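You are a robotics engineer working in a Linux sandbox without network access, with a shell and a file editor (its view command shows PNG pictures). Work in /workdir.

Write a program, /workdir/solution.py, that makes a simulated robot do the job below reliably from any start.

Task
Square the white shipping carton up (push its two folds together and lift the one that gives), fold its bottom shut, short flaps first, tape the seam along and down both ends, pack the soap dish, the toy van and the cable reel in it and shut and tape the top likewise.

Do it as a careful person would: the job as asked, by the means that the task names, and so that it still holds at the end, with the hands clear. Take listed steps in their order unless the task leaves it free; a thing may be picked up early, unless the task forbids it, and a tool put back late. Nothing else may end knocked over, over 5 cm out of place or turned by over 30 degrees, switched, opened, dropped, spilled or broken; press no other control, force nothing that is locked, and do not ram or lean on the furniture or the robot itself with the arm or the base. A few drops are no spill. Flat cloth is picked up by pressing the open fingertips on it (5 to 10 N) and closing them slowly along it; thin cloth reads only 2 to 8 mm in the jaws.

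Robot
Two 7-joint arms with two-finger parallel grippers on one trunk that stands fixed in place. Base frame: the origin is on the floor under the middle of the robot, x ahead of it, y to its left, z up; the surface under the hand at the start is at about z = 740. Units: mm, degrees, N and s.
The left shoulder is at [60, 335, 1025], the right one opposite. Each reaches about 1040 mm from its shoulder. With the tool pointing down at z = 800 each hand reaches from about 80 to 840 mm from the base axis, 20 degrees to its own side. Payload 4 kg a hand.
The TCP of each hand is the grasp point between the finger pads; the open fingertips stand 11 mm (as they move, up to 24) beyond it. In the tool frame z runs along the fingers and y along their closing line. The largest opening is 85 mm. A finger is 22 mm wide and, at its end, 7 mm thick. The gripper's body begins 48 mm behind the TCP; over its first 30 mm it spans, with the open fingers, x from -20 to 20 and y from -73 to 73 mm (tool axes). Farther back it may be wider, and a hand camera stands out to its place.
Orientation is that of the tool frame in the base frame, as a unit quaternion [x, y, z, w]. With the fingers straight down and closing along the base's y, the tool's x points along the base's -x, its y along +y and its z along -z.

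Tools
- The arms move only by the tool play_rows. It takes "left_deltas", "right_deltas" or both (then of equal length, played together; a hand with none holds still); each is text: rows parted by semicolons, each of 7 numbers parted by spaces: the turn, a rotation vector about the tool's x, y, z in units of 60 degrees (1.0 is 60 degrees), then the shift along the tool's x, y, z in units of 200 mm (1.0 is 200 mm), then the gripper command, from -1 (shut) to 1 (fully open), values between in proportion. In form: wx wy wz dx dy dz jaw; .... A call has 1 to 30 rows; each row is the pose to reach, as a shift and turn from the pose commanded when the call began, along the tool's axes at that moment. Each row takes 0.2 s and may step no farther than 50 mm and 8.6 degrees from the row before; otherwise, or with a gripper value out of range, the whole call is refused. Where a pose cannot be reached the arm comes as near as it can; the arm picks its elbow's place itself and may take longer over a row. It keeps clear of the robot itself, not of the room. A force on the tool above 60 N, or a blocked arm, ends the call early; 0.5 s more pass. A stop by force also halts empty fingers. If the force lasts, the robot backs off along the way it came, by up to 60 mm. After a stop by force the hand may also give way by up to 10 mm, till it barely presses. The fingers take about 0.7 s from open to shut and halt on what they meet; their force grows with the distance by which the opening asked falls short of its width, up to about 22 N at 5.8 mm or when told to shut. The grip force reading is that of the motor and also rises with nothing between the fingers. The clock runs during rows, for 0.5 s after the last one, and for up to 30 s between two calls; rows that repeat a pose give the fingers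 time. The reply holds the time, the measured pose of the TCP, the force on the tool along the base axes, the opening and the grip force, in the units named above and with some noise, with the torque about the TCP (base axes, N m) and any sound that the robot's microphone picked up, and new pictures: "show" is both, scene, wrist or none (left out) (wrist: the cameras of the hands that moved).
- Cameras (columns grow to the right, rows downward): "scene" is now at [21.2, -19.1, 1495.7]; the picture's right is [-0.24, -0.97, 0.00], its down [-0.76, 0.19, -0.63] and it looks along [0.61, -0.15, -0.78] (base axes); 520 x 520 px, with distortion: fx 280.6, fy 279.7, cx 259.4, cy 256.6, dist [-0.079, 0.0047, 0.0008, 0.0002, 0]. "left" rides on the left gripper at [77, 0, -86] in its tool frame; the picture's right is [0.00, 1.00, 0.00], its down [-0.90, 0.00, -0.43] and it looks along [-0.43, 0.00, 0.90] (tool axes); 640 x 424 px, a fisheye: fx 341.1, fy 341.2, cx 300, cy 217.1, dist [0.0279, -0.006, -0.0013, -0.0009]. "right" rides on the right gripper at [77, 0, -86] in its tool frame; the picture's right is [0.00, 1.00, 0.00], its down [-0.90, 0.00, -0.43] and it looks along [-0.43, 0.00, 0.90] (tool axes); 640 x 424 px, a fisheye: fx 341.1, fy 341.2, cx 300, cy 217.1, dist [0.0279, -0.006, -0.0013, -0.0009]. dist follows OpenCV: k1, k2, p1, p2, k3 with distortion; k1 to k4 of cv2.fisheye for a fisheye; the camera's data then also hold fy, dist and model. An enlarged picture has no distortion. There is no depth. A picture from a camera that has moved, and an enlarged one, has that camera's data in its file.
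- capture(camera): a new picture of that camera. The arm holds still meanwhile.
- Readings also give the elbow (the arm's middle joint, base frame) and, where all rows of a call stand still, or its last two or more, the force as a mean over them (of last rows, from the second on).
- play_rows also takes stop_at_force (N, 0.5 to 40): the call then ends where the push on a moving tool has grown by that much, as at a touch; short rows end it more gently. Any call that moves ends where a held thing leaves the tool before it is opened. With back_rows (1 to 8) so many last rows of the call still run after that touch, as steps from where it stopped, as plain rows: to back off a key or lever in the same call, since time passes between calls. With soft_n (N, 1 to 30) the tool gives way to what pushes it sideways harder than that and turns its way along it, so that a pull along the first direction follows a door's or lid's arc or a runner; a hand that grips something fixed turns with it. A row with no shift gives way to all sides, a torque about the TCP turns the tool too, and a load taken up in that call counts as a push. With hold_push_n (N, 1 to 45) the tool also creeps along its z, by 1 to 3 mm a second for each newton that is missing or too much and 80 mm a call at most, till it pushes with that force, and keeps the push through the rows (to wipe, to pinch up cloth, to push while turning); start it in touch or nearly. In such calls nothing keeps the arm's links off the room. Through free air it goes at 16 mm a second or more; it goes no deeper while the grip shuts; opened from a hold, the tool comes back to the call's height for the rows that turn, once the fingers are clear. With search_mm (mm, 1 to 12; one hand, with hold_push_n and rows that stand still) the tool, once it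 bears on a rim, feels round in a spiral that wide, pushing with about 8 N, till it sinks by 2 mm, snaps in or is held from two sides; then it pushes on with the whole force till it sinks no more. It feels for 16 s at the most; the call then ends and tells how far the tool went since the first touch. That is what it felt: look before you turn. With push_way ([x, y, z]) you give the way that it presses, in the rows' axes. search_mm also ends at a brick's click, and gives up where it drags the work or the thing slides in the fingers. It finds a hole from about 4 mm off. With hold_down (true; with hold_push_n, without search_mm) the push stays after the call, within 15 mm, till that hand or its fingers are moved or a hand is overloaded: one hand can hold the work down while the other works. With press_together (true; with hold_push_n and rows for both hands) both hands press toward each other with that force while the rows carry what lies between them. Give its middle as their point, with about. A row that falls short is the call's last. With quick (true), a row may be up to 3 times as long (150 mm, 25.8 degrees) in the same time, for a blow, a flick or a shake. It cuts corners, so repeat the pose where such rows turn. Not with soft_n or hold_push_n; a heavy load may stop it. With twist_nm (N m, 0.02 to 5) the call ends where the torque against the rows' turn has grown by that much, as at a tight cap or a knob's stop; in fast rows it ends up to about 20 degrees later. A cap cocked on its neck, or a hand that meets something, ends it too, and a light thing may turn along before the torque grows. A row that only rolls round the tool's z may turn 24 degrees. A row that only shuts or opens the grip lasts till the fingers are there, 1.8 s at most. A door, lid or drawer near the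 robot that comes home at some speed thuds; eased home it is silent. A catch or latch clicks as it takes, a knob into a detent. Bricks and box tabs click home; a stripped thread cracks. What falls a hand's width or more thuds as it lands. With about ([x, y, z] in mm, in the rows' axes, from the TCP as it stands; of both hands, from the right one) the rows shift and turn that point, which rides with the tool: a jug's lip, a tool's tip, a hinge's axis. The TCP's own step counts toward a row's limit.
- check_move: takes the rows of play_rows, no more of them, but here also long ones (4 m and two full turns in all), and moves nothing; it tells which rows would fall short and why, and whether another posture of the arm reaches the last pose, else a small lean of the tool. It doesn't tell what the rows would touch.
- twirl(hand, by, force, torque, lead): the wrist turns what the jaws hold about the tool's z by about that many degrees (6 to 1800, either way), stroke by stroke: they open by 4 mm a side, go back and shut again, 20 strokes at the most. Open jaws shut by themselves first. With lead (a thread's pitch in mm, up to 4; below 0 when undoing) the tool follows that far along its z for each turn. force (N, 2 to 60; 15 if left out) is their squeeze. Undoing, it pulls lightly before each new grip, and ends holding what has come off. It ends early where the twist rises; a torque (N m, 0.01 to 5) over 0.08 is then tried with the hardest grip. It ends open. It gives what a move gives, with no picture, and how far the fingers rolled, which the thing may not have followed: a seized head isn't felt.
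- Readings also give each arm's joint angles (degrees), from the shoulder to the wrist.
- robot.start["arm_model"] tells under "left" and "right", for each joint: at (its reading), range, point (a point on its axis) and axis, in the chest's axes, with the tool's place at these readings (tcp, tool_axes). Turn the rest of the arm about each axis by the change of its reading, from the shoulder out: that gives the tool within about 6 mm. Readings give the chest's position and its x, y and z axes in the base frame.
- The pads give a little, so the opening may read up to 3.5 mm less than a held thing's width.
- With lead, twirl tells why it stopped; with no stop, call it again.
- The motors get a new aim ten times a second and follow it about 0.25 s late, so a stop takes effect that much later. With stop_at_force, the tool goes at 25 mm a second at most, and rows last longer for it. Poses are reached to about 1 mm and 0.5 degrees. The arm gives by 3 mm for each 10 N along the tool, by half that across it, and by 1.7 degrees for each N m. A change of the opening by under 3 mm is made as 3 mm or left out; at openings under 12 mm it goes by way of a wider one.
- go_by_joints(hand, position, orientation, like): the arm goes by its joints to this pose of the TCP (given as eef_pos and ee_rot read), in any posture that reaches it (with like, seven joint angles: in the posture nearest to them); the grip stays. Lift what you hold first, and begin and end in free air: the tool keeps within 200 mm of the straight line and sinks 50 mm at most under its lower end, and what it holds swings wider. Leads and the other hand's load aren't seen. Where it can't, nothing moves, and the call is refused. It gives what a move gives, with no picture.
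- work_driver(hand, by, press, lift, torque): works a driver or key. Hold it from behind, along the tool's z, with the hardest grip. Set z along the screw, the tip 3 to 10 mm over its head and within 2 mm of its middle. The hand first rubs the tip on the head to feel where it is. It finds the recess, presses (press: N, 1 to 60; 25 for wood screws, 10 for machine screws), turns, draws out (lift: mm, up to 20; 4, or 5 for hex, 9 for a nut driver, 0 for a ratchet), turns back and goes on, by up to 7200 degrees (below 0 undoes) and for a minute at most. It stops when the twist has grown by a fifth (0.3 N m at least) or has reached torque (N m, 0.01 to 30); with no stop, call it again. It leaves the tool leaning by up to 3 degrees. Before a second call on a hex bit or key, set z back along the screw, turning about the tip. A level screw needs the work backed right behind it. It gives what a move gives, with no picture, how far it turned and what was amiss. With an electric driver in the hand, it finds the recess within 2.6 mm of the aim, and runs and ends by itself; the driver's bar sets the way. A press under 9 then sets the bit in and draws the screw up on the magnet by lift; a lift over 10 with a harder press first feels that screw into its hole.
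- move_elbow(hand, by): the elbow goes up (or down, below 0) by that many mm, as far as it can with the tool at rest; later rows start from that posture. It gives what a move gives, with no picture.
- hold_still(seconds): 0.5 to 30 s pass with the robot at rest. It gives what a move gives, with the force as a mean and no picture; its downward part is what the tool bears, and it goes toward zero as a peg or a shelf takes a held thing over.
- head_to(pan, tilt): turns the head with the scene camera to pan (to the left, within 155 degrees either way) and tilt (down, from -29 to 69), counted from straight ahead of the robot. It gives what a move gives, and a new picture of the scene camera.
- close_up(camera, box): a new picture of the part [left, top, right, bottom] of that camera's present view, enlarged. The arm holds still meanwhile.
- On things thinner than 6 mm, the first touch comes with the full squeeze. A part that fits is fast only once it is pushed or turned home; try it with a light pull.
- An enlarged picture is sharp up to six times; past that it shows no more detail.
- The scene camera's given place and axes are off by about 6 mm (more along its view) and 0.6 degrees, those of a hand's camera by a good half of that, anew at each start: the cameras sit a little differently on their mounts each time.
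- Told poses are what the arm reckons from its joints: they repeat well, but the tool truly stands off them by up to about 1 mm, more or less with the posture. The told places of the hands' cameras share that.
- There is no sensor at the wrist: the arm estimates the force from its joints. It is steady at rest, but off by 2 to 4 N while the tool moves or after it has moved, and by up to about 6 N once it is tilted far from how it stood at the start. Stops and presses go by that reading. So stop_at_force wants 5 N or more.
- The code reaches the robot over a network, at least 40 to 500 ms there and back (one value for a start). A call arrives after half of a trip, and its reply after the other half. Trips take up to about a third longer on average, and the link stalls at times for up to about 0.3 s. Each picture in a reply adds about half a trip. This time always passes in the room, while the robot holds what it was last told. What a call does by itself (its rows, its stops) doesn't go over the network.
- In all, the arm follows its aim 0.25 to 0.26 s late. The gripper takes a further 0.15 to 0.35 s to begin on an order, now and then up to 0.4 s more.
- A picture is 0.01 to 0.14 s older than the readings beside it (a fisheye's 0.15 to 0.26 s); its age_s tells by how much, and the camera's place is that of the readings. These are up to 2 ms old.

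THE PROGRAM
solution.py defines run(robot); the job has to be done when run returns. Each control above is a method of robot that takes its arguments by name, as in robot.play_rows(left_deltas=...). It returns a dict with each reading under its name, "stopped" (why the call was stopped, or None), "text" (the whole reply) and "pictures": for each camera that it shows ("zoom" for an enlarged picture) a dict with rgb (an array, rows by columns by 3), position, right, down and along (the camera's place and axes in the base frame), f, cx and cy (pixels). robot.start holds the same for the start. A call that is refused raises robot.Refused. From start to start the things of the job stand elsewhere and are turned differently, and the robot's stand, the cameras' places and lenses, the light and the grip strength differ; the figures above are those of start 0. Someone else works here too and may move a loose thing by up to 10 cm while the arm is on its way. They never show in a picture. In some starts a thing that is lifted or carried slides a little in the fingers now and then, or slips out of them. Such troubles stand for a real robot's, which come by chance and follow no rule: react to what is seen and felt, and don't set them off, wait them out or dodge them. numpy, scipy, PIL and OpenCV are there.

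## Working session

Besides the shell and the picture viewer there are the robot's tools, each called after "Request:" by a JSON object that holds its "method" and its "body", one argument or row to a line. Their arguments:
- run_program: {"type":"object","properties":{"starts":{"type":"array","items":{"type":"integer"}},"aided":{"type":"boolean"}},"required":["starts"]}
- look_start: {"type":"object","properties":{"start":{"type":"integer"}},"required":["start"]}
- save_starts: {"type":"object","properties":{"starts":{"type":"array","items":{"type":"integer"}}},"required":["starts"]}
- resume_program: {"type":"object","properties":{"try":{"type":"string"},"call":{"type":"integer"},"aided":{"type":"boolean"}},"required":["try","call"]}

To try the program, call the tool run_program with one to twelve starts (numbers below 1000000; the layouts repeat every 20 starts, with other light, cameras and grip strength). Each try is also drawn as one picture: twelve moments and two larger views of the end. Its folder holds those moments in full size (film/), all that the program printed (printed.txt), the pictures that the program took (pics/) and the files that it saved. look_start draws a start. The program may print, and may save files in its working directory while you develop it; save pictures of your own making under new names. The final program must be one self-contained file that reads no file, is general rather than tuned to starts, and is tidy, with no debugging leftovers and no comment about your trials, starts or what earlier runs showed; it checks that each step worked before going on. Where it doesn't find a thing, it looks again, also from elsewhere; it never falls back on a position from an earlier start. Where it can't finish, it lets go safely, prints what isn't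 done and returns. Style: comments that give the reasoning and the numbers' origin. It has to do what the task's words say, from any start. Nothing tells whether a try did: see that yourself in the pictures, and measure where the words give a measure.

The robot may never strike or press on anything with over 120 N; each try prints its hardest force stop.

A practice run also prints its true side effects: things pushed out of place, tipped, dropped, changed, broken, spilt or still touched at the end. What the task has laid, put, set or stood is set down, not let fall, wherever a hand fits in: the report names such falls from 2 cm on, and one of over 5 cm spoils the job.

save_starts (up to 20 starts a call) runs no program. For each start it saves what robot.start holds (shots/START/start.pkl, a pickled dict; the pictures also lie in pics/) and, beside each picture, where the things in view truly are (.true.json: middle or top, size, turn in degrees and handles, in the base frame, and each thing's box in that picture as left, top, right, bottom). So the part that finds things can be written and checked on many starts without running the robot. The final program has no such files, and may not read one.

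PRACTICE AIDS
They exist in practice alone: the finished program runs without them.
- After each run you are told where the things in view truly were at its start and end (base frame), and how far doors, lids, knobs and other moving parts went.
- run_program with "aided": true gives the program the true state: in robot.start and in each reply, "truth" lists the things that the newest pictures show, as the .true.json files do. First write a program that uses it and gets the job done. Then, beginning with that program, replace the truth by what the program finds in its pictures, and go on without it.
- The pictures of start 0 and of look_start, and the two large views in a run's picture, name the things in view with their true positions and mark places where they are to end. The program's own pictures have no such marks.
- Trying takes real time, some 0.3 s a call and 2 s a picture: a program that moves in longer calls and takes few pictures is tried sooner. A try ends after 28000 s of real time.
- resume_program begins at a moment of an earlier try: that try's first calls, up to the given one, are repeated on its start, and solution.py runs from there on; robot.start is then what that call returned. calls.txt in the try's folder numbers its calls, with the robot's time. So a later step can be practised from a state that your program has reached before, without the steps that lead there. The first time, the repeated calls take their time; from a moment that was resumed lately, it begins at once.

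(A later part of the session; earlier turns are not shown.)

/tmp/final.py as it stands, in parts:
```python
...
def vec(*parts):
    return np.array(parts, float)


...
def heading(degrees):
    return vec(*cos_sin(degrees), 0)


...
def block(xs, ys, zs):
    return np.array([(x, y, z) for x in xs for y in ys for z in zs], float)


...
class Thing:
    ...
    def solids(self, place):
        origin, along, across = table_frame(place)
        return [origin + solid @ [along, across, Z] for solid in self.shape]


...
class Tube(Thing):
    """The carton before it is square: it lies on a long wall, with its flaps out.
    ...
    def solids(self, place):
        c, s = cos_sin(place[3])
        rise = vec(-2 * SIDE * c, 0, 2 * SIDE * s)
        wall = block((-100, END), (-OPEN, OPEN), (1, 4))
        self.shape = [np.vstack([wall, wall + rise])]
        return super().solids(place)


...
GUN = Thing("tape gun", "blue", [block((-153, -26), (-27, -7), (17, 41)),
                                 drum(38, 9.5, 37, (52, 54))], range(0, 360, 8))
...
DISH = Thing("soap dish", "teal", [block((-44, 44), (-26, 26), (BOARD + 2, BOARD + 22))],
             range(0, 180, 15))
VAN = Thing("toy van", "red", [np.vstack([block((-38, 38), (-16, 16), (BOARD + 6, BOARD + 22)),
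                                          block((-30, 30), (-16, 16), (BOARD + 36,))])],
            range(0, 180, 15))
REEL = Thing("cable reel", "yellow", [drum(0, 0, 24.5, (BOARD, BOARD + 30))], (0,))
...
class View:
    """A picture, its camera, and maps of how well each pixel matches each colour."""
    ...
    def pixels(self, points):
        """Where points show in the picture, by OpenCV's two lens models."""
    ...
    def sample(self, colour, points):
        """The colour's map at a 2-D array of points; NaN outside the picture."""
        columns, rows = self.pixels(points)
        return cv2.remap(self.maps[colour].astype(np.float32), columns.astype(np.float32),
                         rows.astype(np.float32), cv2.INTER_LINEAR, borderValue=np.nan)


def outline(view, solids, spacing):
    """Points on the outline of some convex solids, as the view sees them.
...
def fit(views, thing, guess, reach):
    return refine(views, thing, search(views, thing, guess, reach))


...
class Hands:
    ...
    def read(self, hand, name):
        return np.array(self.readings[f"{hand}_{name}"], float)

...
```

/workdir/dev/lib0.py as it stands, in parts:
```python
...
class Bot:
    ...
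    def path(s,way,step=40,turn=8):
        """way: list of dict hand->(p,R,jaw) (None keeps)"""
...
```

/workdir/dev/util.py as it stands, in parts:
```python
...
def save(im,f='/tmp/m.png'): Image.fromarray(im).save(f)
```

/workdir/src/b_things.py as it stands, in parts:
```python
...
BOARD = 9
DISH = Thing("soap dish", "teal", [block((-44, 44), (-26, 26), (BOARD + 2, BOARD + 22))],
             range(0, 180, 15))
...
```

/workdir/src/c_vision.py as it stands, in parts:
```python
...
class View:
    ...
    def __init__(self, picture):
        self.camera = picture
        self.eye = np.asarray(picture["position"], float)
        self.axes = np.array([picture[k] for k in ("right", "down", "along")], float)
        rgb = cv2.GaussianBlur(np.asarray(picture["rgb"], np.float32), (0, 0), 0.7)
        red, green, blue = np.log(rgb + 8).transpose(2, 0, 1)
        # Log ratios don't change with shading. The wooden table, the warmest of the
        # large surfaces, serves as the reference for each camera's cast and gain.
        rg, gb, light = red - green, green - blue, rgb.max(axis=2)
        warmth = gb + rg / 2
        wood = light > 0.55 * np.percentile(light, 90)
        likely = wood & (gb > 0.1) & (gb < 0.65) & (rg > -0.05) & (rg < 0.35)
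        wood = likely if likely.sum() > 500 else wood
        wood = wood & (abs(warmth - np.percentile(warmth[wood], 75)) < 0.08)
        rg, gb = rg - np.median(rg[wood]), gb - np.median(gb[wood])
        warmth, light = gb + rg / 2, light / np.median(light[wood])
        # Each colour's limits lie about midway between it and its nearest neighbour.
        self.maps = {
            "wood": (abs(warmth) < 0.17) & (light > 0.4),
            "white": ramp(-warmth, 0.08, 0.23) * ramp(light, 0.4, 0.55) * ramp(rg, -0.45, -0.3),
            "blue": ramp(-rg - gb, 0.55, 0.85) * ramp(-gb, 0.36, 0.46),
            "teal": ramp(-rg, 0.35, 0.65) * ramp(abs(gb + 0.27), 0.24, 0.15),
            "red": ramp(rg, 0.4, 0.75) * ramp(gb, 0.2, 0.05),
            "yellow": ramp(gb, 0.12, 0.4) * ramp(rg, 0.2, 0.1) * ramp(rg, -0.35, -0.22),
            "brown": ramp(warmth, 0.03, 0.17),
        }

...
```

```bash
cd /workdir
for s in 7 9; do echo "--- $s"; grep -A14 "== 11" runs/042_start$s/log.txt | cut -c1-170; done; echo --- 1; sed -n '/== 1 /,$p' runs/042_start1/log.txt | grep -E "LOC|TROUBLE|done" | head -14 | cut -c1-170;  echo --- 2; sed -n '/== 5 /,$p' runs/042_start2/log.txt | head -32 | cut -c1-200
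```

```text
--- 7
== 11 pack the cable reel
254 t514 travel | R p[533 -199 916] e[0.8 -0.8 -0.3] F[-1.0 -1.1 2.8] M[0.2 -0.0 0.0] w70 q[2 33 -7 89 -13 61 -77]
  LOC 36 cable reel 1 guess [532 -198 -5] seen [524.8 -195.4 -5.4] 0.28 err [0.8 4.6 116.6]
257 t518 travel | L p[400 430 1100] e[-0.4 0.1 -0.2] F[-1.1 -1.1 -0.3] M[0.0 0.0 0.1] w85 q[-38 7 -24 90 3 84 14] | R p[401 -331 1099] e[0.6 -1.4 -0.9] F[-0.4 -0.3 0.4] M
  LOC 37 cable reel 1 guess [532 -198 -5] seen [530.8 -197.2 -5.1] 1.00 err [6.8 2.8 116.9]
261 t524 travel | R p[531 -198 915] e[0.6 -0.9 -0.8] F[-1.9 0.5 0.2] M[-0.1 -0.3 -0.1] w70 q[2 33 -7 89 -13 60 -77]
  LOC 38 cable reel 1 guess [531 -197 -5] seen [525.4 -195.0 -4.6] 0.28 err [1.4 5.0 117.4]
264 t529 travel | L p[400 430 1100] e[-0.2 -0.2 -0.3] F[-0.8 -0.4 -0.8] M[0.0 0.1 0.1] w85 q[-38 7 -24 90 3 84 14] | R p[400 -331 1099] e[0.2 -1.0 -0.7] F[-0.7 0.0 -0.6] 
  LOC 39 cable reel 1 guess [531 -197 -5] seen [530.7 -197.0 -5.4] 1.00 err [6.7 3.0 116.6]
268 t535 travel | R p[531 -197 916] e[0.1 -0.2 -0.5] F[-0.7 0.8 1.1] M[-0.1 -0.1 -0.1] w70 q[1 33 -8 89 -12 60 -77]
  LOC 40 cable reel 1 guess [531 -197 -5] seen [525.1 -195.9 -5.6] 0.28 err [1.1 4.1 116.4]
271 t539 travel | L p[400 430 1100] e[-0.2 -0.2 -0.3] F[-2.2 0.1 -0.3] M[-0.0 -0.2 0.0] w85 q[-38 7 -24 90 3 84 14] | R p[400 -331 1099] e[0.0 -1.3 -0.9] F[-0.6 0.6 0.3] 
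  LOC 41 cable reel 1 guess [531 -197 -5] seen [530.7 -197.1 -4.7] 1.00 err [6.7 2.9 117.3]
275 t545 travel | R p[531 -197 916] e[-0.0 -0.2 -0.4] F[-1.5 -0.2 1.8] M[-0.0 -0.2 0.0] w70 q[0 33 -9 89 -12 60 -78]
  LOC 42 cable reel 1 guess [531 -197 -5] seen [525.3 -195.5 -5.3] 0.28 err [1.3 4.5 116.7]
--- 9
== 11 pack the cable reel
245 t493 travel | R p[587 -346 915] e[0.9 -0.4 -1.1] F[-1.4 0.2 1.0] M[-0.1 -0.1 0.0] w70 q[-14 41 -8 74 -9 72 -62]
  LOC 35 cable reel 1 guess [586 -345 3] seen [589.7 -348.8 3.7] 0.88 err [4.7 1.2 -6.3]
248 t496 pick | R p[591 -348 820] e[1.1 0.4 -0.7] F[0.4 -2.8 0.6] M[0.4 0.1 0.1] w70 q[-14 48 -7 79 -9 60 -59]
249 t498 pick | R p[590 -349 775] e[0.1 0.0 -1.6] F[-0.9 -0.6 0.6] M[0.1 -0.1 0.1] w70 q[-14 52 -7 81 -10 54 -58]
250 t500 grip | R p[591 -349 775] e[1.1 0.1 -1.2] F[0.5 -0.4 0.6] M[0.1 0.2 0.1] w0 q[-14 52 -7 80 -10 55 -58]
252 t503 grip | R p[591 -349 775] e[1.0 0.1 -0.9] F[0.6 -1.4 0.9] M[0.2 0.2 0.1] w70 q[-14 52 -7 80 -10 55 -58]
!! TROUBLE 253 run:1507 attempt:1408 pack:1325 pick:1266 the cable reel was not caught
254 t505 retreat | L p[452 320 1062] e[-0.2 0.1 0.3] F[0.3 0.3 1.0] M[-0.1 -0.0 -0.1] w85 q[-25 14 -18 90 -11 78 -81] | R p[594 -359 814] e[1.2 -0.3 -0.8] F[-1.0 -1.4 2.2
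255 t509 travel | R p[400 -331 1099] e[0.0 -0.9 -1.3] F[-0.7 -0.1 -2.1] M[0.2 0.0 0.0] w70 q[-18 5 -20 92 2 83 -1]
256 t512 travel | L p[400 430 1100] e[0.3 -0.2 0.5] F[0.7 -1.5 0.7] M[0.5 0.0 0.0] w85 q[-36 7 -23 90 3 84 13]
257 t516 travel | L p[452 244 968] e[-0.4 -0.5 -0.4] F[0.8 0.1 1.3] M[0.3 0.1 -0.1] w0 q[-18 19 -21 104 -13 59 -85] | R p[452 -48 967] e[0.7 0.1 -0.6] F[-0.4 -0.2 0.7] M[
  LOC 36 Box 53.5 0 -40 2 guess [452 99 90] seen [451.5 105.1 89.9] 0.53 err [-3.5 3.5 0.9]
261 t523 travel | R p[591 -349 915] e[0.9 -0.5 -1.3] F[-0.3 -0.7 0.3] M[0.1 -0.1 0.1] w70 q[-10 41 -0 73 -14 73 -58]
  LOC 37 cable reel 1 guess [590 -349 4] seen [568.7 -280.9 4.8] 0.47 err [4.7 1.1 -15.2]
--- 1
  LOC 6 Tube 1 guess [386 163 89 6] seen [386.1 162.9 88.4 5.9] 0.96 err [0.1 10.7 -0.6 3.9]
  LOC 7 Tube 2 guess [386 163 88 6] seen [388.5 157.9 89.0 4.1] 0.56 err [2.5 5.7 -0.0 2.1]
  LOC 8 Tube 1 guess [387 88 89 90] seen [389.0 95.3 88.4 91.9] 0.88 err [3.0 8.1 -0.6 0.2]
-- done 1 call 33 t78 lw=92 
  LOC 9 Lying 121.5 2 guess [389 95 88] seen [385.4 75.0 88.5] 0.65
  LOC 10 Lying 121.5 2 guess [455 105 90] seen [448.8 117.4 89.5] 0.42
  LOC 11 Lying 121.5 1 guess [455 105 90] seen [456.3 107.6 90.0] 0.57
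  LOC 12 Lying 121.5 2 guess [456 108 90] seen [450.3 117.3 89.6] 0.43
  LOC 13 Lying 121.5 1 guess [456 108 90] seen [456.3 107.9 89.8] 0.58
  LOC 14 Lying 121.5 2 guess [456 108 90] seen [450.5 117.3 89.6] 0.44
  LOC 15 Lying 121.5 1 guess [456 108 90] seen [456.4 107.8 89.9] 0.55
  LOC 16 Lying 121.5 2 guess [456 108 90] seen [449.8 117.1 89.6] 0.44
  LOC 17 Lying 121.5 1 guess [456 108 90] seen [456.1 108.1 89.5] 0.50
  LOC 18 Lying 121.5 2 guess [456 108 90] seen [449.8 117.4 89.4] 0.45
--- 2
== 5 tape the bottom
78 t200 travel | L p[398 430 1100] e[-1.6 -0.4 0.3] F[-0.4 -0.7 -0.3] M[0.0 -0.2 -0.1] w0 q[-27 6 -12 90 1 84 15] | R p[399 -330 1100] e[-0.8 0.1 0.2] F[0.6 0.6 -3.0] M[-0.3 0.3 0.0] w0 q[-14 4 -15 92
79 t206 travel | L p[386 544 963] e[-1.3 -0.5 0.8] F[0.5 -0.5 0.0] M[0.1 -0.1 -0.0] w85 q[-25 16 11 104 -4 60 -151]
  LOC 16 tape gun 1 guess [424 566 8] seen [410.5 534.2 7.2] 1.00 err [-3.5 -0.8 0.2]
82 t210 travel | L p[372 511 961] e[-1.2 -0.9 -0.6] F[1.0 0.1 -0.6] M[-0.0 0.1 0.0] w85 q[-24 13 7 109 -2 59 -155]
  LOC 17 tape gun 1 guess [411 534 7] seen [411.1 534.6 7.1] 1.00 err [-2.9 -0.4 0.1]
85 t214 fetch | L p[372 512 818] e[-1.3 -0.6 0.5] F[-0.2 -0.8 0.6] M[0.1 0.0 0.1] w55 q[-25 28 7 121 -6 31 -150]
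86 t216 fetch | L p[373 512 772] e[-0.7 -0.7 0.3] F[0.7 0.0 0.3] M[-0.1 0.1 -0.0] w55 q[-27 34 5 123 -7 23 -150]
87 t218 grip | L p[373 512 772] e[-0.7 -0.8 0.5] F[1.6 -0.4 0.5] M[-0.0 0.3 -0.1] w22 q[-27 34 5 123 -7 23 -150]
89 t222 fetch | L p[372 512 922] e[-1.1 -0.5 0.1] F[0.0 -1.3 -5.2] M[-0.1 0.2 -0.1] w22 q[-24 16 8 113 -3 52 -154]
   TEXT 90 heard: thud / stopped in row 7 (left hand): the held thing left the tool; the commanded pose is now the measured one
!! TROUBLE 90 seat:1007 travel:520 go:1454 go:479 stopped in row 7 (left hand): the held thing left the tool; the commanded pose is now the measured one
90 t224 travel | L p[373 480 1171] e[0.0 0.0 0.0] F[0.6 0.8 -1.9] M[-0.2 0.2 0.0] w0 q[-18 4 8 79 -0 96 -155]
91 t225 grip | L p[372 480 1171] e[-0.1 0.3 -0.1] F[0.8 0.3 -1.7] M[-0.1 0.1 0.0] w0 q[-18 4 8 79 -0 96 -155]
93 t228 retreat | L p[373 479 1211] e[0.4 -0.4 0.4] F[1.0 0.9 -2.2] M[-0.2 0.1 -0.1] w0 q[-18 5 9 70 -1 104 -154] | R p[399 -330 1141] e[-0.2 -0.2 0.6] F[-1.6 0.0 -1.2] M[-0.0 -0.1 -0.1] w0 q[-13 4 -1
94 t230 travel | R p[399 -330 1100] e[-0.6 -0.1 0.2] F[0.0 0.6 0.5] M[-0.0 0.0 0.1] w0 q[-13 4 -14 92 1 84 -1]
95 t235 travel | L p[400 430 1100] e[-0.4 -0.5 -0.4] F[0.3 0.0 -0.1] M[-0.1 0.0 0.1] w0 q[-21 6 -5 90 1 84 16]
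96 t238 travel | L p[518 157 1035] e[-0.7 -0.7 -0.6] F[0.7 -0.4 1.3] M[-0.1 -0.0 0.1] w0 q[10 33 -3 65 -13 92 -54] | R p[301 -38 1036] e[-0.1 0.4 0.1] F[0.2 -0.2 -0.7] M[0.0 0.1 0.0] w0 q[11 0 -41 112
  LOC 18 Box 121.5 90 50 2 guess [410 60 42] seen [410.6 62.7 42.8] 0.64 err [2.1 2.2 -1.2]
100 t243 travel | L p[400 430 1100] e[-0.4 0.3 0.4] F[-0.2 -1.3 -0.9] M[0.2 -0.1 -0.1] w0 q[-17 6 0 90 -0 84 17] | R p[400 -330 1100] e[0.3 -0.5 -0.2] F[0.2 -0.5 -1.1] M[0.0 0.2 0.1] w0 q[-12 4 -12 92
101 t246 JOINTS left [400 430 1100] [-46 8 -34 90 4 84 12]
102 t247 travel | L p[400 430 1100] e[-0.3 -0.2 -0.5] F[-0.2 -0.4 -0.1] M[-0.0 0.0 -0.1] w0 q[-46 8 -34 90 4 84 12] | R p[400 -330 1100] e[0.0 0.1 0.0] F[0.5 0.1 -1.5] M[-0.0 0.3 -0.1] w0 q[-11 4 -12 
  LOC 19 tape gun 1 guess [411 535 7] seen [289.4 285.2 245.6] 0.56 err [-66.6 -142.8 177.6]
106 t255 travel | L p[290 328 962] e[-0.3 -0.8 -0.3] F[0.1 -0.1 0.0] M[-0.0 0.1 0.0] w85 q[-48 -4 -44 126 -4 57 -60]
  LOC 20 tape gun 1 guess [289 285 246] seen [289.8 269.8 247.2] 0.41 err [-66.2 -158.2 179.2]
109 t260 travel | L p[400 430 1100] e[-0.2 0.3 -0.2] F[1.1 0.8 -0.2] M[-0.1 -0.1 0.1] w85 q[-48 8 -36 90 4 84 12] | R p[400 -330 1100] e[0.0 0.1 0.1] F[0.7 -1.2 -1.5] M[0.2 0.2 0.0] w0 q[-11 4 -12 92 
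  LOC 21 tape gun 1 guess [289 285 246] seen [289.3 285.2 245.5] 0.56 err [-66.7 -142.8 177.5]
113 t266 travel | L p[290 328 962] e[-0.4 -0.5 0.0] F[-0.2 0.2 0.0] M[0.1 -0.1 -0.0] w85 q[-48 -5 -44 127 -4 57 -59]
  LOC 22 tape gun 1 guess [289 285 246] seen [289.7 270.0 247.2] 0.41 err [-66.3 -158.0 179.2]
116 t271 travel | L p[400 430 1100] e[-0.2 0.2 -0.2] F[-0.1 -0.8 -0.9] M[0.1 -0.1 -0.1] w85 q[-44 8 -32 89 4 84 12] | R p[400 -330 1100] e[0.0 0.1 0.1] F[0.2 -1.5 -0.8] M[0.2 0.2 0.1] w0 q[-11 4 -12 9
  LOC 23 tape gun 1 guess [289 285 246] seen [289.4 285.3 245.6] 0.56 err [-66.6 -142.7 177.6]
120 t278 travel | L p[290 328 962] e[-0.5 -0.6 0.3] F[-0.6 0.4 0.0] M[-0.1 -0.1 0.1] w85 q[-48 -5 -44 126 -4 57 -59]
```

```bash
cd /workdir && cat > dev/vis.py <<'E'
"""vis.py run:loc ... -> /tmp/m.png : picture, colour map, outline at fit"""
import sys,glob,pickle; sys.path.insert(0,'/workdir/dev')
from PIL import Image, ImageDraw
exec(''.join(open(f).read() for f in sorted(glob.glob('/workdir/src/?_*.py'))))
np.set_printoptions(precision=1,suppress=True,linewidth=200)
def thing_of(k):
    if k[0] in('Tube','Lying','Box'): return globals()[k[0]](*k[1:])
    return {t.name:t for t in (GUN,DISH,VAN,REEL)}[k[0]]
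def load(a):
    r,n=a.split(':'); return pickle.load(open(glob.glob(f'/workdir/runs/{r}')[0]+'/loc%03d.pkl'%int(n),'rb'))
if __name__=='__main__':
    ims=[]
    for a in sys.argv[1:]:
        d=load(a); th=thing_of(d['thing']); vs=[View(p) for p in d['pics']]
        pl,sh=fit(vs,th,d['guess'],d['reach']); print(a,d['thing'],pl,'%.2f'%sh,d['true'])
        for v in vs:
            im=Image.fromarray(v.camera['rgb']); dr=ImageDraw.Draw(im)
            p,_,_=outline(v,th.solids(pl),5); 
            for x,y in zip(*v.pixels(p)): dr.ellipse((x-.7,y-.7,x+.7,y+.7),fill=(255,0,255))
            ims+=[im,Image.fromarray((np.asarray(v.maps[th.colour],float)*255).astype('uint8')).convert('RGB')]
    w=max(i.width for i in ims); h=max(i.height for i in ims); cols=2 if len(ims)<=6 else 4
    W=Image.new('RGB',(w*cols,h*((len(ims)+cols-1)//cols)))
    for k,i in enumerate(ims): W.paste(i,((k%cols)*w,(k//cols)*h))
    if W.width>1700: W=W.resize((1700,W.height*1700//W.width),Image.LANCZOS)
    W.save('/tmp/m.png')
E
python3 dev/vis.py 042_start7:36 042_start9:35 042_start9:38 042_start5:44; grep -E "LOC.*reel" runs/042_start*/log.txt | grep -v "1.00 err" | awk -F: '!s[$1]++' | cut -c1-150
```

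```text
042_start7:36 ('cable reel',) [ 524.8 -195.4   -5.4] 0.28 [ 524. -200. -122.]
042_start9:35 ('cable reel',) [ 589.7 -348.8    3.7] 0.88 [ 585. -350.   10.]
042_start9:38 ('cable reel',) [ 569.  -281.     4.9] 0.34 [ 564. -282.   20.]
042_start5:44 ('cable reel',) [ 431.2 -210.8  -12.9] 1.00 [ 426. -211.  -61.]
runs/042_start11/log.txt:  LOC 32 cable reel 1 guess [446 -202 -1] seen [435.3 -214.1 -2.2] 0.97 err [-2.7 -3.1 77.8]
runs/042_start4/log.txt:  LOC 5 cable reel 1 guess [500 -250 0] seen [487.5 -327.0 9.4] 0.94 err [8.5 -0.0 2.4]
runs/042_start5/log.txt:  LOC 31 cable reel 1 guess [431 -211 -1] seen [425.6 -208.3 -2.2] 0.59 err [-0.4 2.7 58.8]
runs/042_start7/log.txt:  LOC 30 cable reel 1 guess [532 -198 -5] seen [528.6 -198.6 -2.8] 0.44 err [4.6 1.4 119.2]
runs/042_start8/log.txt:  LOC 30 cable reel 1 guess [404 -259 9] seen [403.0 -250.2 11.0] 0.78 err [1.0 1.8 181.0]
runs/042_start9/log.txt:  LOC 35 cable reel 1 guess [586 -345 3] seen [589.7 -348.8 3.7] 0.88 err [4.7 1.2 -6.3]
```

View /tmp/m.png

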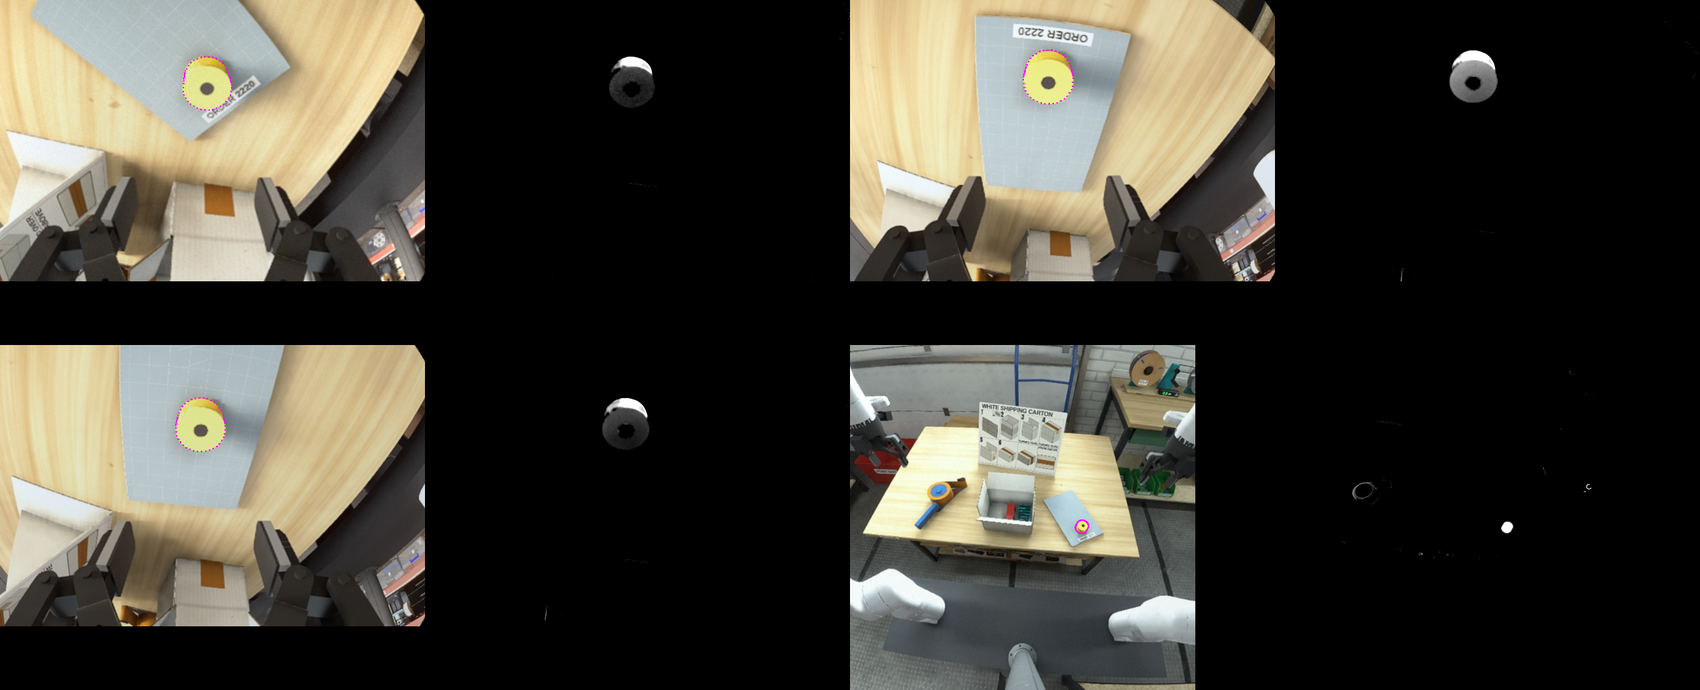

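```bash
cd /workdir && cat > /tmp/col.py <<'E'
import sys; sys.path.insert(0,'/workdir/dev')
import glob,pickle
src=''.join(open(f).read() for f in sorted(glob.glob('/workdir/src/[a-c]_*.py'))).replace('        self.maps = {','        self.raw=dict(rg=rg,gb=gb,light=light,wood=wood)\n        self.maps = {')
exec(src)
np.set_printoptions(precision=2,suppress=True,linewidth=200)
for name,key,zt in (('cable reel','yellow',779),('toy van','red',785),('soap dish','teal',771)):
  print(name); seen=set()
  for f in sorted(glob.glob('/workdir/runs/04[0-2]*/loc*.pkl')):
    d=pickle.load(open(f,'rb'))
    if d['thing'][0]!=name or d['pics'][0].get('model')!='fisheye' or d['true'] is None: continue
    k=(f.split('/')[3],tuple(np.round(d['true'][:2]/20)))
    if k in seen: continue
    seen.add(k)
    v=View(d['pics'][0]); v.maps.update(v.raw); c=vec(*d['true'][:2],zt)
    th={t.name:t for t in (DISH,VAN,REEL)}[name]; pl,sh=fit([v],th,d['guess'],120)
    if name!='cable reel':
        print(k[0][3:],'%.2f'%sh,end='; '); continue
    P=np.array([[c+15*heading(a) for a in range(0,360,20)]])
    w=v.raw['wood']|(v.maps['wood']>0)
    print(k[0],'%.2f'%sh,'top rg,gb,l',vec(*(np.median(v.sample(m,P)) for m in('rg','gb','light'))),'wood gb-rg 99%%: %.2f gb 99%%: %.2f'%(np.percentile((v.raw['gb']-v.raw['rg'])[w],99),np.percentile(v.raw['gb'][w],99)),v.camera['rgb'][int(v.pixels(P)[1][0,0]),int(v.pixels(P)[0][0,0])])
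E
python3 /tmp/col.py
```

```text
cable reel
041_start0 1.00 top rg,gb,l [-0.04  0.28  1.18] wood gb-rg 99%: 0.04 gb 99%: 0.07 [233 214 115]
041_start13 1.00 top rg,gb,l [-0.07  0.32  1.07] wood gb-rg 99%: 0.03 gb 99%: 0.06 [230 223 115]
041_start16 0.62 top rg,gb,l [-0.07  0.19  1.07] wood gb-rg 99%: 0.04 gb 99%: 0.07 [217 216 128]
042_start10 1.00 top rg,gb,l [0.   0.74 1.14] wood gb-rg 99%: 0.04 gb 99%: 0.06 [231 191  59]
042_start11 0.97 top rg,gb,l [-0.02  0.59  1.16] wood gb-rg 99%: 0.04 gb 99%: 0.07 [219 202  81]
042_start12 1.00 top rg,gb,l [-0.08  0.43  1.06] wood gb-rg 99%: 0.07 gb 99%: 0.07 [255 248 114]
042_start3 1.00 top rg,gb,l [-0.06  0.35  1.26] wood gb-rg 99%: 0.06 gb 99%: 0.07 [248 231 116]
042_start4 1.00 top rg,gb,l [-0.03  0.4   1.21] wood gb-rg 99%: 0.04 gb 99%: 0.06 [250 231 119]
042_start5 0.59 top rg,gb,l [-0.08  0.18  1.16] wood gb-rg 99%: 0.05 gb 99%: 0.07 [231 232 149]
042_start6 1.00 top rg,gb,l [0.02 0.43 1.14] wood gb-rg 99%: 0.04 gb 99%: 0.06 [230 202  95]
042_start7 0.44 top rg,gb,l [-0.13  0.11  1.12] wood gb-rg 99%: 0.22 gb 99%: 0.09 [253 254 166]
042_start8 0.78 top rg,gb,l [-0.11  0.22  1.08] wood gb-rg 99%: 0.04 gb 99%: 0.07 [241 239 147]
042_start9 1.00 top rg,gb,l [-0.05  0.37  1.18] wood gb-rg 99%: 0.04 gb 99%: 0.07 [244 225 119]
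042_start9 0.47 top rg,gb,l [-0.12  0.15  1.07] wood gb-rg 99%: 0.24 gb 99%: 0.13 [249 255 167]
toy van
_start0 1.00; _start10 0.95; _start13 1.00; _start16 1.00; _start10 0.84; _start11 1.00; _start12 0.95; _start3 0.68; _start4 0.89; _start5 0.97; _start6 0.92; _start7 1.00; _start8 0.84; _start9 0.87; soap dish
_start0 1.00; _start10 1.00; _start13 1.00; _start16 1.00; _start10 1.00; _start11 1.00; _start12 1.00; _start3 1.00; _start4 1.00; _start5 1.00; _start6 1.00; _start7 1.00; _start8 1.00; _start9 1.00; 
```

```bash
cd /workdir && python3 dev/vis.py 042_start1:8 042_start1:9 042_start1:10; sed -n '/done 1 /,$p' runs/042_start1/log.txt | head -12 | cut -c1-250
```

```text
042_start1:8 ('Tube',) [389.   95.3  88.4  91.9] 0.88 [386.   87.2  89.   91.7]
042_start1:9 ('Lying', np.float64(121.5)) [385.4  75.   88.5] 0.65 None
042_start1:10 ('Lying', np.float64(121.5)) [448.8 117.4  89.5] 0.42 None
-- done 1 call 33 t78 lw=92 
== 2 stand it bottom up
34 t82 travel | L p[392 241 987] e[-0.6 -0.5 -1.0] F[0.8 0.2 1.0] M[-0.1 0.1 -0.2] w0 q[-28 11 -31 111 -14 60 -84] | R p[385 -50 988] e[-0.2 0.9 -0.2] F[0.2 -0.2 0.2] M[0.0 -0.1 -0.1] w0 q[-13 22 -56 105 6 50 45]
  LOC 9 Lying 121.5 2 guess [389 95 88] seen [385.4 75.0 88.5] 0.65
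38 t86 bring_to | L p[389 216 857] e[0.3 -0.2 -1.0] F[0.8 -0.9 0.6] M[-0.1 0.2 -0.2] w0 q[-20 26 -30 124 -10 32 -88] | R p[382 -66 858] e[-0.2 -0.1 -0.1] F[-1.2 0.6 -1.6] M[-0.0 -0.1 0.0] w0 q[-5 33 -45 118 16 27 41]
39 t87 squeeze | L p[389 196 857] e[0.3 4.2 -0.8] F[1.3 8.3 0.3] M[0.0 0.3 -0.2] w0 q[-16 26 -30 123 -10 31 -91] | R p[382 -47 858] e[0.2 -5.4 -0.0] F[1.4 -10.2 1.7] M[0.1 0.1 0.0] w0 q[0 33 -43 116 17 28 38]
40 t92 bring_to | L p[455 251 917] e[0.0 -0.1 -0.8] F[1.1 -0.6 0.2] M[-0.0 0.2 -0.1] w0 q[-24 25 -30 108 -8 49 -87] | R p[455 -42 918] e[-0.1 -0.1 0.4] F[1.0 1.1 -1.3] M[-0.1 0.1 -0.1] w0 q[-5 35 -47 99 14 45 47]
41 t98 travel | L p[455 272 957] e[-0.1 -0.2 -0.8] F[1.0 -1.1 0.8] M[-0.0 0.1 -0.3] w40 q[-66 57 -74 104 4 56 90] | R p[455 -62 957] e[0.2 0.2 -0.2] F[1.7 -1.5 -0.9] M[0.2 0.0 0.1] w40 q[-38 49 -68 111 -8 30 82]
  LOC 10 Lying 121.5 2 guess [455 105 90] seen [448.8 117.4 89.5] 0.42
45 t104 travel | L p[400 430 1099] e[-0.5 0.3 -0.8] F[0.6 -1.5 -0.2] M[0.2 -0.1 -0.0] w40 q[-59 10 -51 90 8 84 8] | R p[400 -330 1101] e[-0.3 -0.1 0.9] F[1.0 -0.3 0.1] M[0.0 -0.1 -0.3] w40 q[-40 6 -44 92 4 84 -5]
  LOC 11 Lying 121.5 1 guess [455 105 90] seen [456.3 107.6 90.0] 0.57
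49 t111 travel | L p[456 275 957] e[-0.7 0.2 -0.6] F[1.0 -0.1 -0.1] M[-0.2 0.2 -0.2] w40 q[-66 56 -73 104 3 56 91] | R p[456 -59 958] e[-0.2 0.9 0.1] F[1.0 0.6 -2.1] M[0.2 -0.0 -0.1] w40 q[-37 48 -67 111 -9 30 83]
```

View /tmp/m.png

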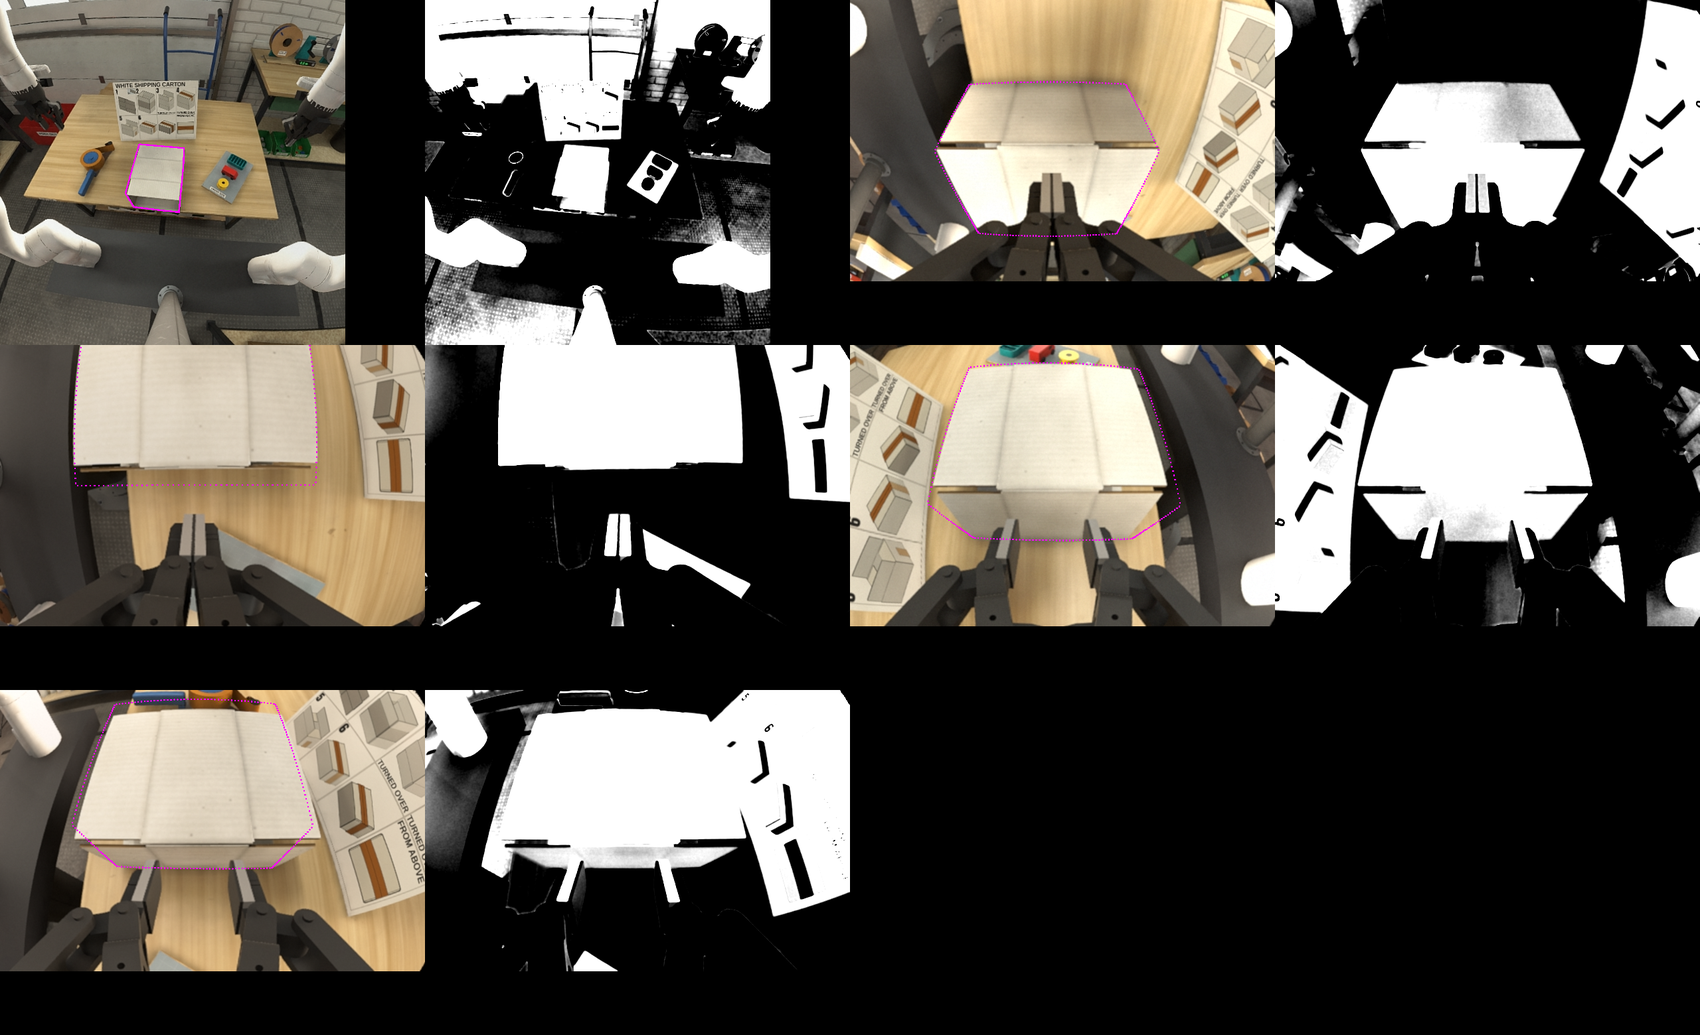

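```bash
cd /workdir && python3 - <<'E'
import sys; sys.path.insert(0,'/workdir/dev')
from vis import *
for n in (8,9,10,11):
    d=load(f'042_start1:{n}'); T=d['truth']
    print(n,{k:(T[k].get('centre'),T[k].get('now')) for k in('white shipping carton','left wall','right wall','back wall') if k in T})
    th=thing_of(d['thing']); vs=[View(p) for p in d['pics']]
    for v in vs: print('   ',fit([v],th,d['guess'],120), fit([v],Tube(),vec(*d['guess'][:3],90),120),v.eye)
    print('   both tube',fit(vs,Tube(),vec(*d['guess'][:3],90),120))
E
grep -h -E "LOC.*Lying" runs/04[12]_start*/log.txt | awk '{print $NF=="" ? "" : $0}' | grep " 2 guess" | cut -c1-110 | grep -v "^$" | awk 'NR%4==0' | head -30; grep -h "done 1 \|done 2 " runs/04[12]_start*/log.txt | cut -c1-70 | paste - - | head -20
```

```text
8 {'white shipping carton': ([386.0, 87.0, 742.0], None), 'left wall': ([388.0, 191.0, 814.0], 91.7), 'right wall': ([384.0, -12.0, 814.0], 91.7), 'back wall': ([386.0, 92.0, 885.0], 88.3)}
    (array([389. ,  95.3,  88.4,  91.9]), np.float64(0.875)) (array([389. ,  95.3,  88.4,  91.9]), np.float64(0.875)) [  15.7    6.2 1486.7]
   both tube (array([389. ,  95.3,  88.4,  91.9]), np.float64(0.875))
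9 {'white shipping carton': ([386.0, 87.0, 742.0], None), 'left wall': ([388.0, 191.0, 814.0], 91.7), 'right wall': ([384.0, -12.0, 814.0], 91.7), 'back wall': ([386.0, 92.0, 885.0], 88.3)}
    (array([385.7,  75. ,  88.6]), np.float64(0.7291666666666666)) (array([385.8,  76.8,  88.6,  90.1]), np.float64(0.75)) [ 395.3  339.8 1045.4]
    (array([384.5,  93.4,  89. ]), np.float64(1.0)) (array([384.6,  86.5,  89. ,  93.4]), np.float64(0.8095238095238095)) [ 387.6   -5.7 1095. ]
   both tube (array([385.4,  79. ,  88.3,  96. ]), np.float64(0.6226415094339622))
10 {'white shipping carton': ([386.0, 87.0, 742.0], None), 'left wall': ([455.0, 211.0, 813.0], 81.8), 'right wall': ([456.0, 7.0, 813.0], 81.8), 'back wall': ([455.0, 99.0, 884.0], 98.2)}
    (array([453.7, 109.5,  93. ]), np.float64(0.40625)) (array([454.6, 119.8,  90.1,  75.9]), np.float64(0.7604166666666666)) [ 454.7  288.2 1071.5]
    (array([443.2, 118.3,  88.9]), np.float64(0.375)) (array([444.5, 115.7,  88.1,  81.4]), np.float64(0.7083333333333334)) [ 456.6  -80.1 1072.8]
   both tube (array([453.8, 116.1,  90.3,  81. ]), np.float64(0.734375))
11 {'white shipping carton': ([455.0, 119.0, 742.0], None), 'left wall': ([455.0, 211.0, 813.0], 81.8), 'right wall': ([456.0, 7.0, 813.0], 81.8), 'back wall': ([455.0, 99.0, 884.0], 98.2)}
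    (array([456.3, 107.6,  90. ]), np.float64(0.5729166666666666)) (array([456.9, 126.6,  90.1,  82.1]), np.float64(0.71875)) [  15.7    6.2 1486.7]
   both tube (array([456.9, 126.6,  90.1,  82.1]), np.float64(0.71875))
  LOC 23 Lying 53.5 2 guess [455 105 90] seen [456.2 107.1 90.8] 0.65 err [-47.8 -1.9 0.8]
  LOC 10 Lying 121.5 2 guess [455 55 90] seen [453.4 57.3 89.2] 0.69 err [-0.6 0.3 -0.8]
  LOC 25 Lying 53.5 2 guess [455 55 90] seen [419.1 35.9 89.7] 0.48 err [-80.9 -23.1 -0.3]
  LOC 23 Lying 53.5 2 guess [455 95 90] seen [455.5 95.1 90.8] 0.72 err [-45.5 -3.9 0.8]
  LOC 10 Lying 121.5 2 guess [455 105 90] seen [455.0 108.5 95.2] 0.54 err [80.0 8.0 3.2]
  LOC 32 Lying 53.5 2 guess [455 105 90] seen [413.2 127.8 89.2] 0.49 err [-86.8 18.8 -0.8]
  LOC 24 Lying 53.5 2 guess [455 105 90] seen [458.4 102.1 90.1] 0.45 err [-42.5 -6.5 -1.9]
  LOC 24 Lying 53.5 2 guess [455 105 90] seen [455.9 104.5 90.3] 0.52 err [-43.1 -1.5 0.3]
  LOC 14 Lying 121.5 2 guess [456 108 90] seen [450.5 117.3 89.6] 0.44
  LOC 21 Lying 121.5 2 guess [455 105 90] seen [448.8 117.4 89.4] 0.42
  LOC 29 Lying 121.5 2 guess [456 108 90] seen [450.6 117.4 89.6] 0.44
  LOC 36 Lying 121.5 2 guess [456 108 90] seen [450.4 117.3 89.5] 0.43
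  LOC 43 Lying 121.5 2 guess [455 105 90] seen [449.3 117.1 89.5] 0.43
  LOC 51 Lying 121.5 2 guess [456 108 90] seen [449.1 117.2 89.3] 0.43
  LOC 58 Lying 121.5 2 guess [456 107 90] seen [450.3 117.3 89.5] 0.43
  LOC 10 Lying 121.5 2 guess [455 55 90] seen [456.4 58.0 89.3] 0.68 err [-0.6 -1.0 -0.7]
  LOC 25 Lying 53.5 2 guess [455 55 90] seen [418.4 35.9 89.6] 0.48 err [-81.6 -23.1 -0.4]
  LOC 26 Lying 53.5 2 guess [455 105 90] seen [453.8 106.6 90.2] 0.75 err [-48.2 -2.4 0.2]
  LOC 10 Lying 121.5 2 guess [455 115 90] seen [456.4 112.7 90.1] 0.81
  LOC 35 Lying 53.5 2 guess [455 115 90] seen [424.0 93.8 88.6] 0.47 err [-77.0 -24.4 -0.4]
  LOC 9 Lying 121.5 2 guess [422 201 91] seen [419.2 197.2 91.7] 0.74 err [-3.7 -1.6 0.7]
  LOC 25 Lying 53.5 2 guess [455 115 90] seen [459.7 113.5 91.2] 0.52 err [2.7 -5.3 0.2]
  LOC 11 Lying 121.5 2 guess [448 104 88] seen [442.2 34.7 86.3] 0.27 err [-51.8 -68.7 -1.7]
  LOC 9 Lying 121.5 2 guess [451 131 83] seen [440.6 131.8 82.4] 0.69 err [-5.1 0.3 -0.6]
  LOC 26 Lying 53.5 2 guess [455 105 90] seen [452.7 102.2 89.6] 0.85 err [-3.3 -6.8 -0.4]
  LOC 11 Lying 121.5 2 guess [455 105 90] seen [453.9 39.3 90.2] 0.38 err [-46.1 -66.7 0.2]
  LOC 9 Lying 121.5 2 guess [411 159 83] seen [410.1 155.0 81.0] 0.62 err [1.4 -0.5 -2.0]
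  LOC 25 Lying 53.5 2 guess [455 105 90] seen [455.9 108.2 89.8] 0.53 err [-0.1 -0.8 -0.2]
  LOC 11 Lying 121.5 2 guess [455 105 90] seen [423.1 77.6 89.5] 0.24 err [-76.9 -27.4 -0.5]
  LOC 9 Lying 121.5 2 guess [414 100 101] seen [401.1 89.0 101.1] 0.62 err [-2.9 -6.3 -0.9]
-- done 1 call 34 t78 lw=92 	-- done 2 call 53 t114 lw=90 err[-1 1 0]
-- done 1 call 33 t83 	-- done 2 call 52 t121 lw=88 err[-0 -1 -1]
-- done 1 call 33 t76 lw=90 	-- done 2 call 52 t110 lw=90 err[0 0 0]
-- done 1 call 32 t73 lw=92 err[-3 6 -0]	-- done 2 call 51 t107 lw=89 err[-0 0 -1]
-- done 1 call 34 t84 lw=92 	-- done 2 call 53 t123 lw=90 err[-1 1 0]
-- done 1 call 32 t72 lw=92 err[2 3 -0]	-- done 2 call 51 t106 lw=89 err[-1 0 -1]
-- done 1 call 33 t78 lw=92 	-- done 1 call 33 t83 
-- done 2 call 52 t122 lw=89 err[-2 -0 -1]	-- done 1 call 35 t89 lw=92 err[2 10 0]
-- done 2 call 54 t130 lw=89 err[-1 -1 0]	-- done 1 call 34 t81 lw=92 
-- done 2 call 53 t119 lw=89 err[-0 -0 -1]	-- done 1 call 32 t80 lw=92 
-- done 2 call 51 t121 lw=88 err[-1 1 -1]	-- done 1 call 34 t83 lw=92 err[-1 2 0]
-- done 2 call 53 t119 lw=89 err[-2 0 -1]	-- done 1 call 32 t81 lw=92 
-- done 2 call 51 t120 lw=90 err[-1 -0 0]	-- done 1 call 34 t87 lw=92 err[5 -1 -0]
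-- done 2 call 53 t129 lw=90 err[-1 0 0]	-- done 1 call 36 t87 
-- done 2 call 55 t125 lw=89 err[0 0 0]	-- done 1 call 32 t73 lw=92 err[2 3 0]
-- done 2 call 51 t106 lw=90 err[0 1 0]	-- done 1 call 33 t80 lw=92 
-- done 2 call 52 t118 lw=90 err[0 0 0]	-- done 1 call 32 t75 lw=92 err[10 5 -1]
-- done 2 call 51 t110 lw=89 err[-1 1 0]	
```

```bash
cd /workdir && python3 - <<'E'
import sys; sys.path.insert(0,'/workdir/dev')
from vis import *
ims=[]
for n,h in ((0,'left'),(1,'left'),(1,'right'),(7,'right'),(9,'left'),(12,'right')):
    s=pickle.load(open(f'shots/{n}/start.pkl','rb')); v=View(s['pictures'][h]); R=Rotation.from_quat(s[h+'_ee_rot']).as_matrix(); p=np.array(s[h+'_eef_pos'])
    im=Image.fromarray(v.camera['rgb']).resize((1280,848),Image.LANCZOS); dr=ImageDraw.Draw(im)
    sol=[p+block((-11,11),(k*42.5,k*48),(-26,11))@R.T for k in(-1,1)]
    q,_,_=outline(v,sol,3)
    for x,y in zip(*v.pixels(q)): dr.ellipse((2*x+.5-1,2*y+.5-1,2*x+1.5,2*y+1.5),fill=(255,0,255))
    ims.append(im.crop((150,470,1050,848)))
W=Image.new('RGB',(1800,378*3))
for k,i in enumerate(ims): W.paste(i,((k%2)*900,(k//2)*378))
W.save('/tmp/m.png')
E
```

```text
(no output)
```

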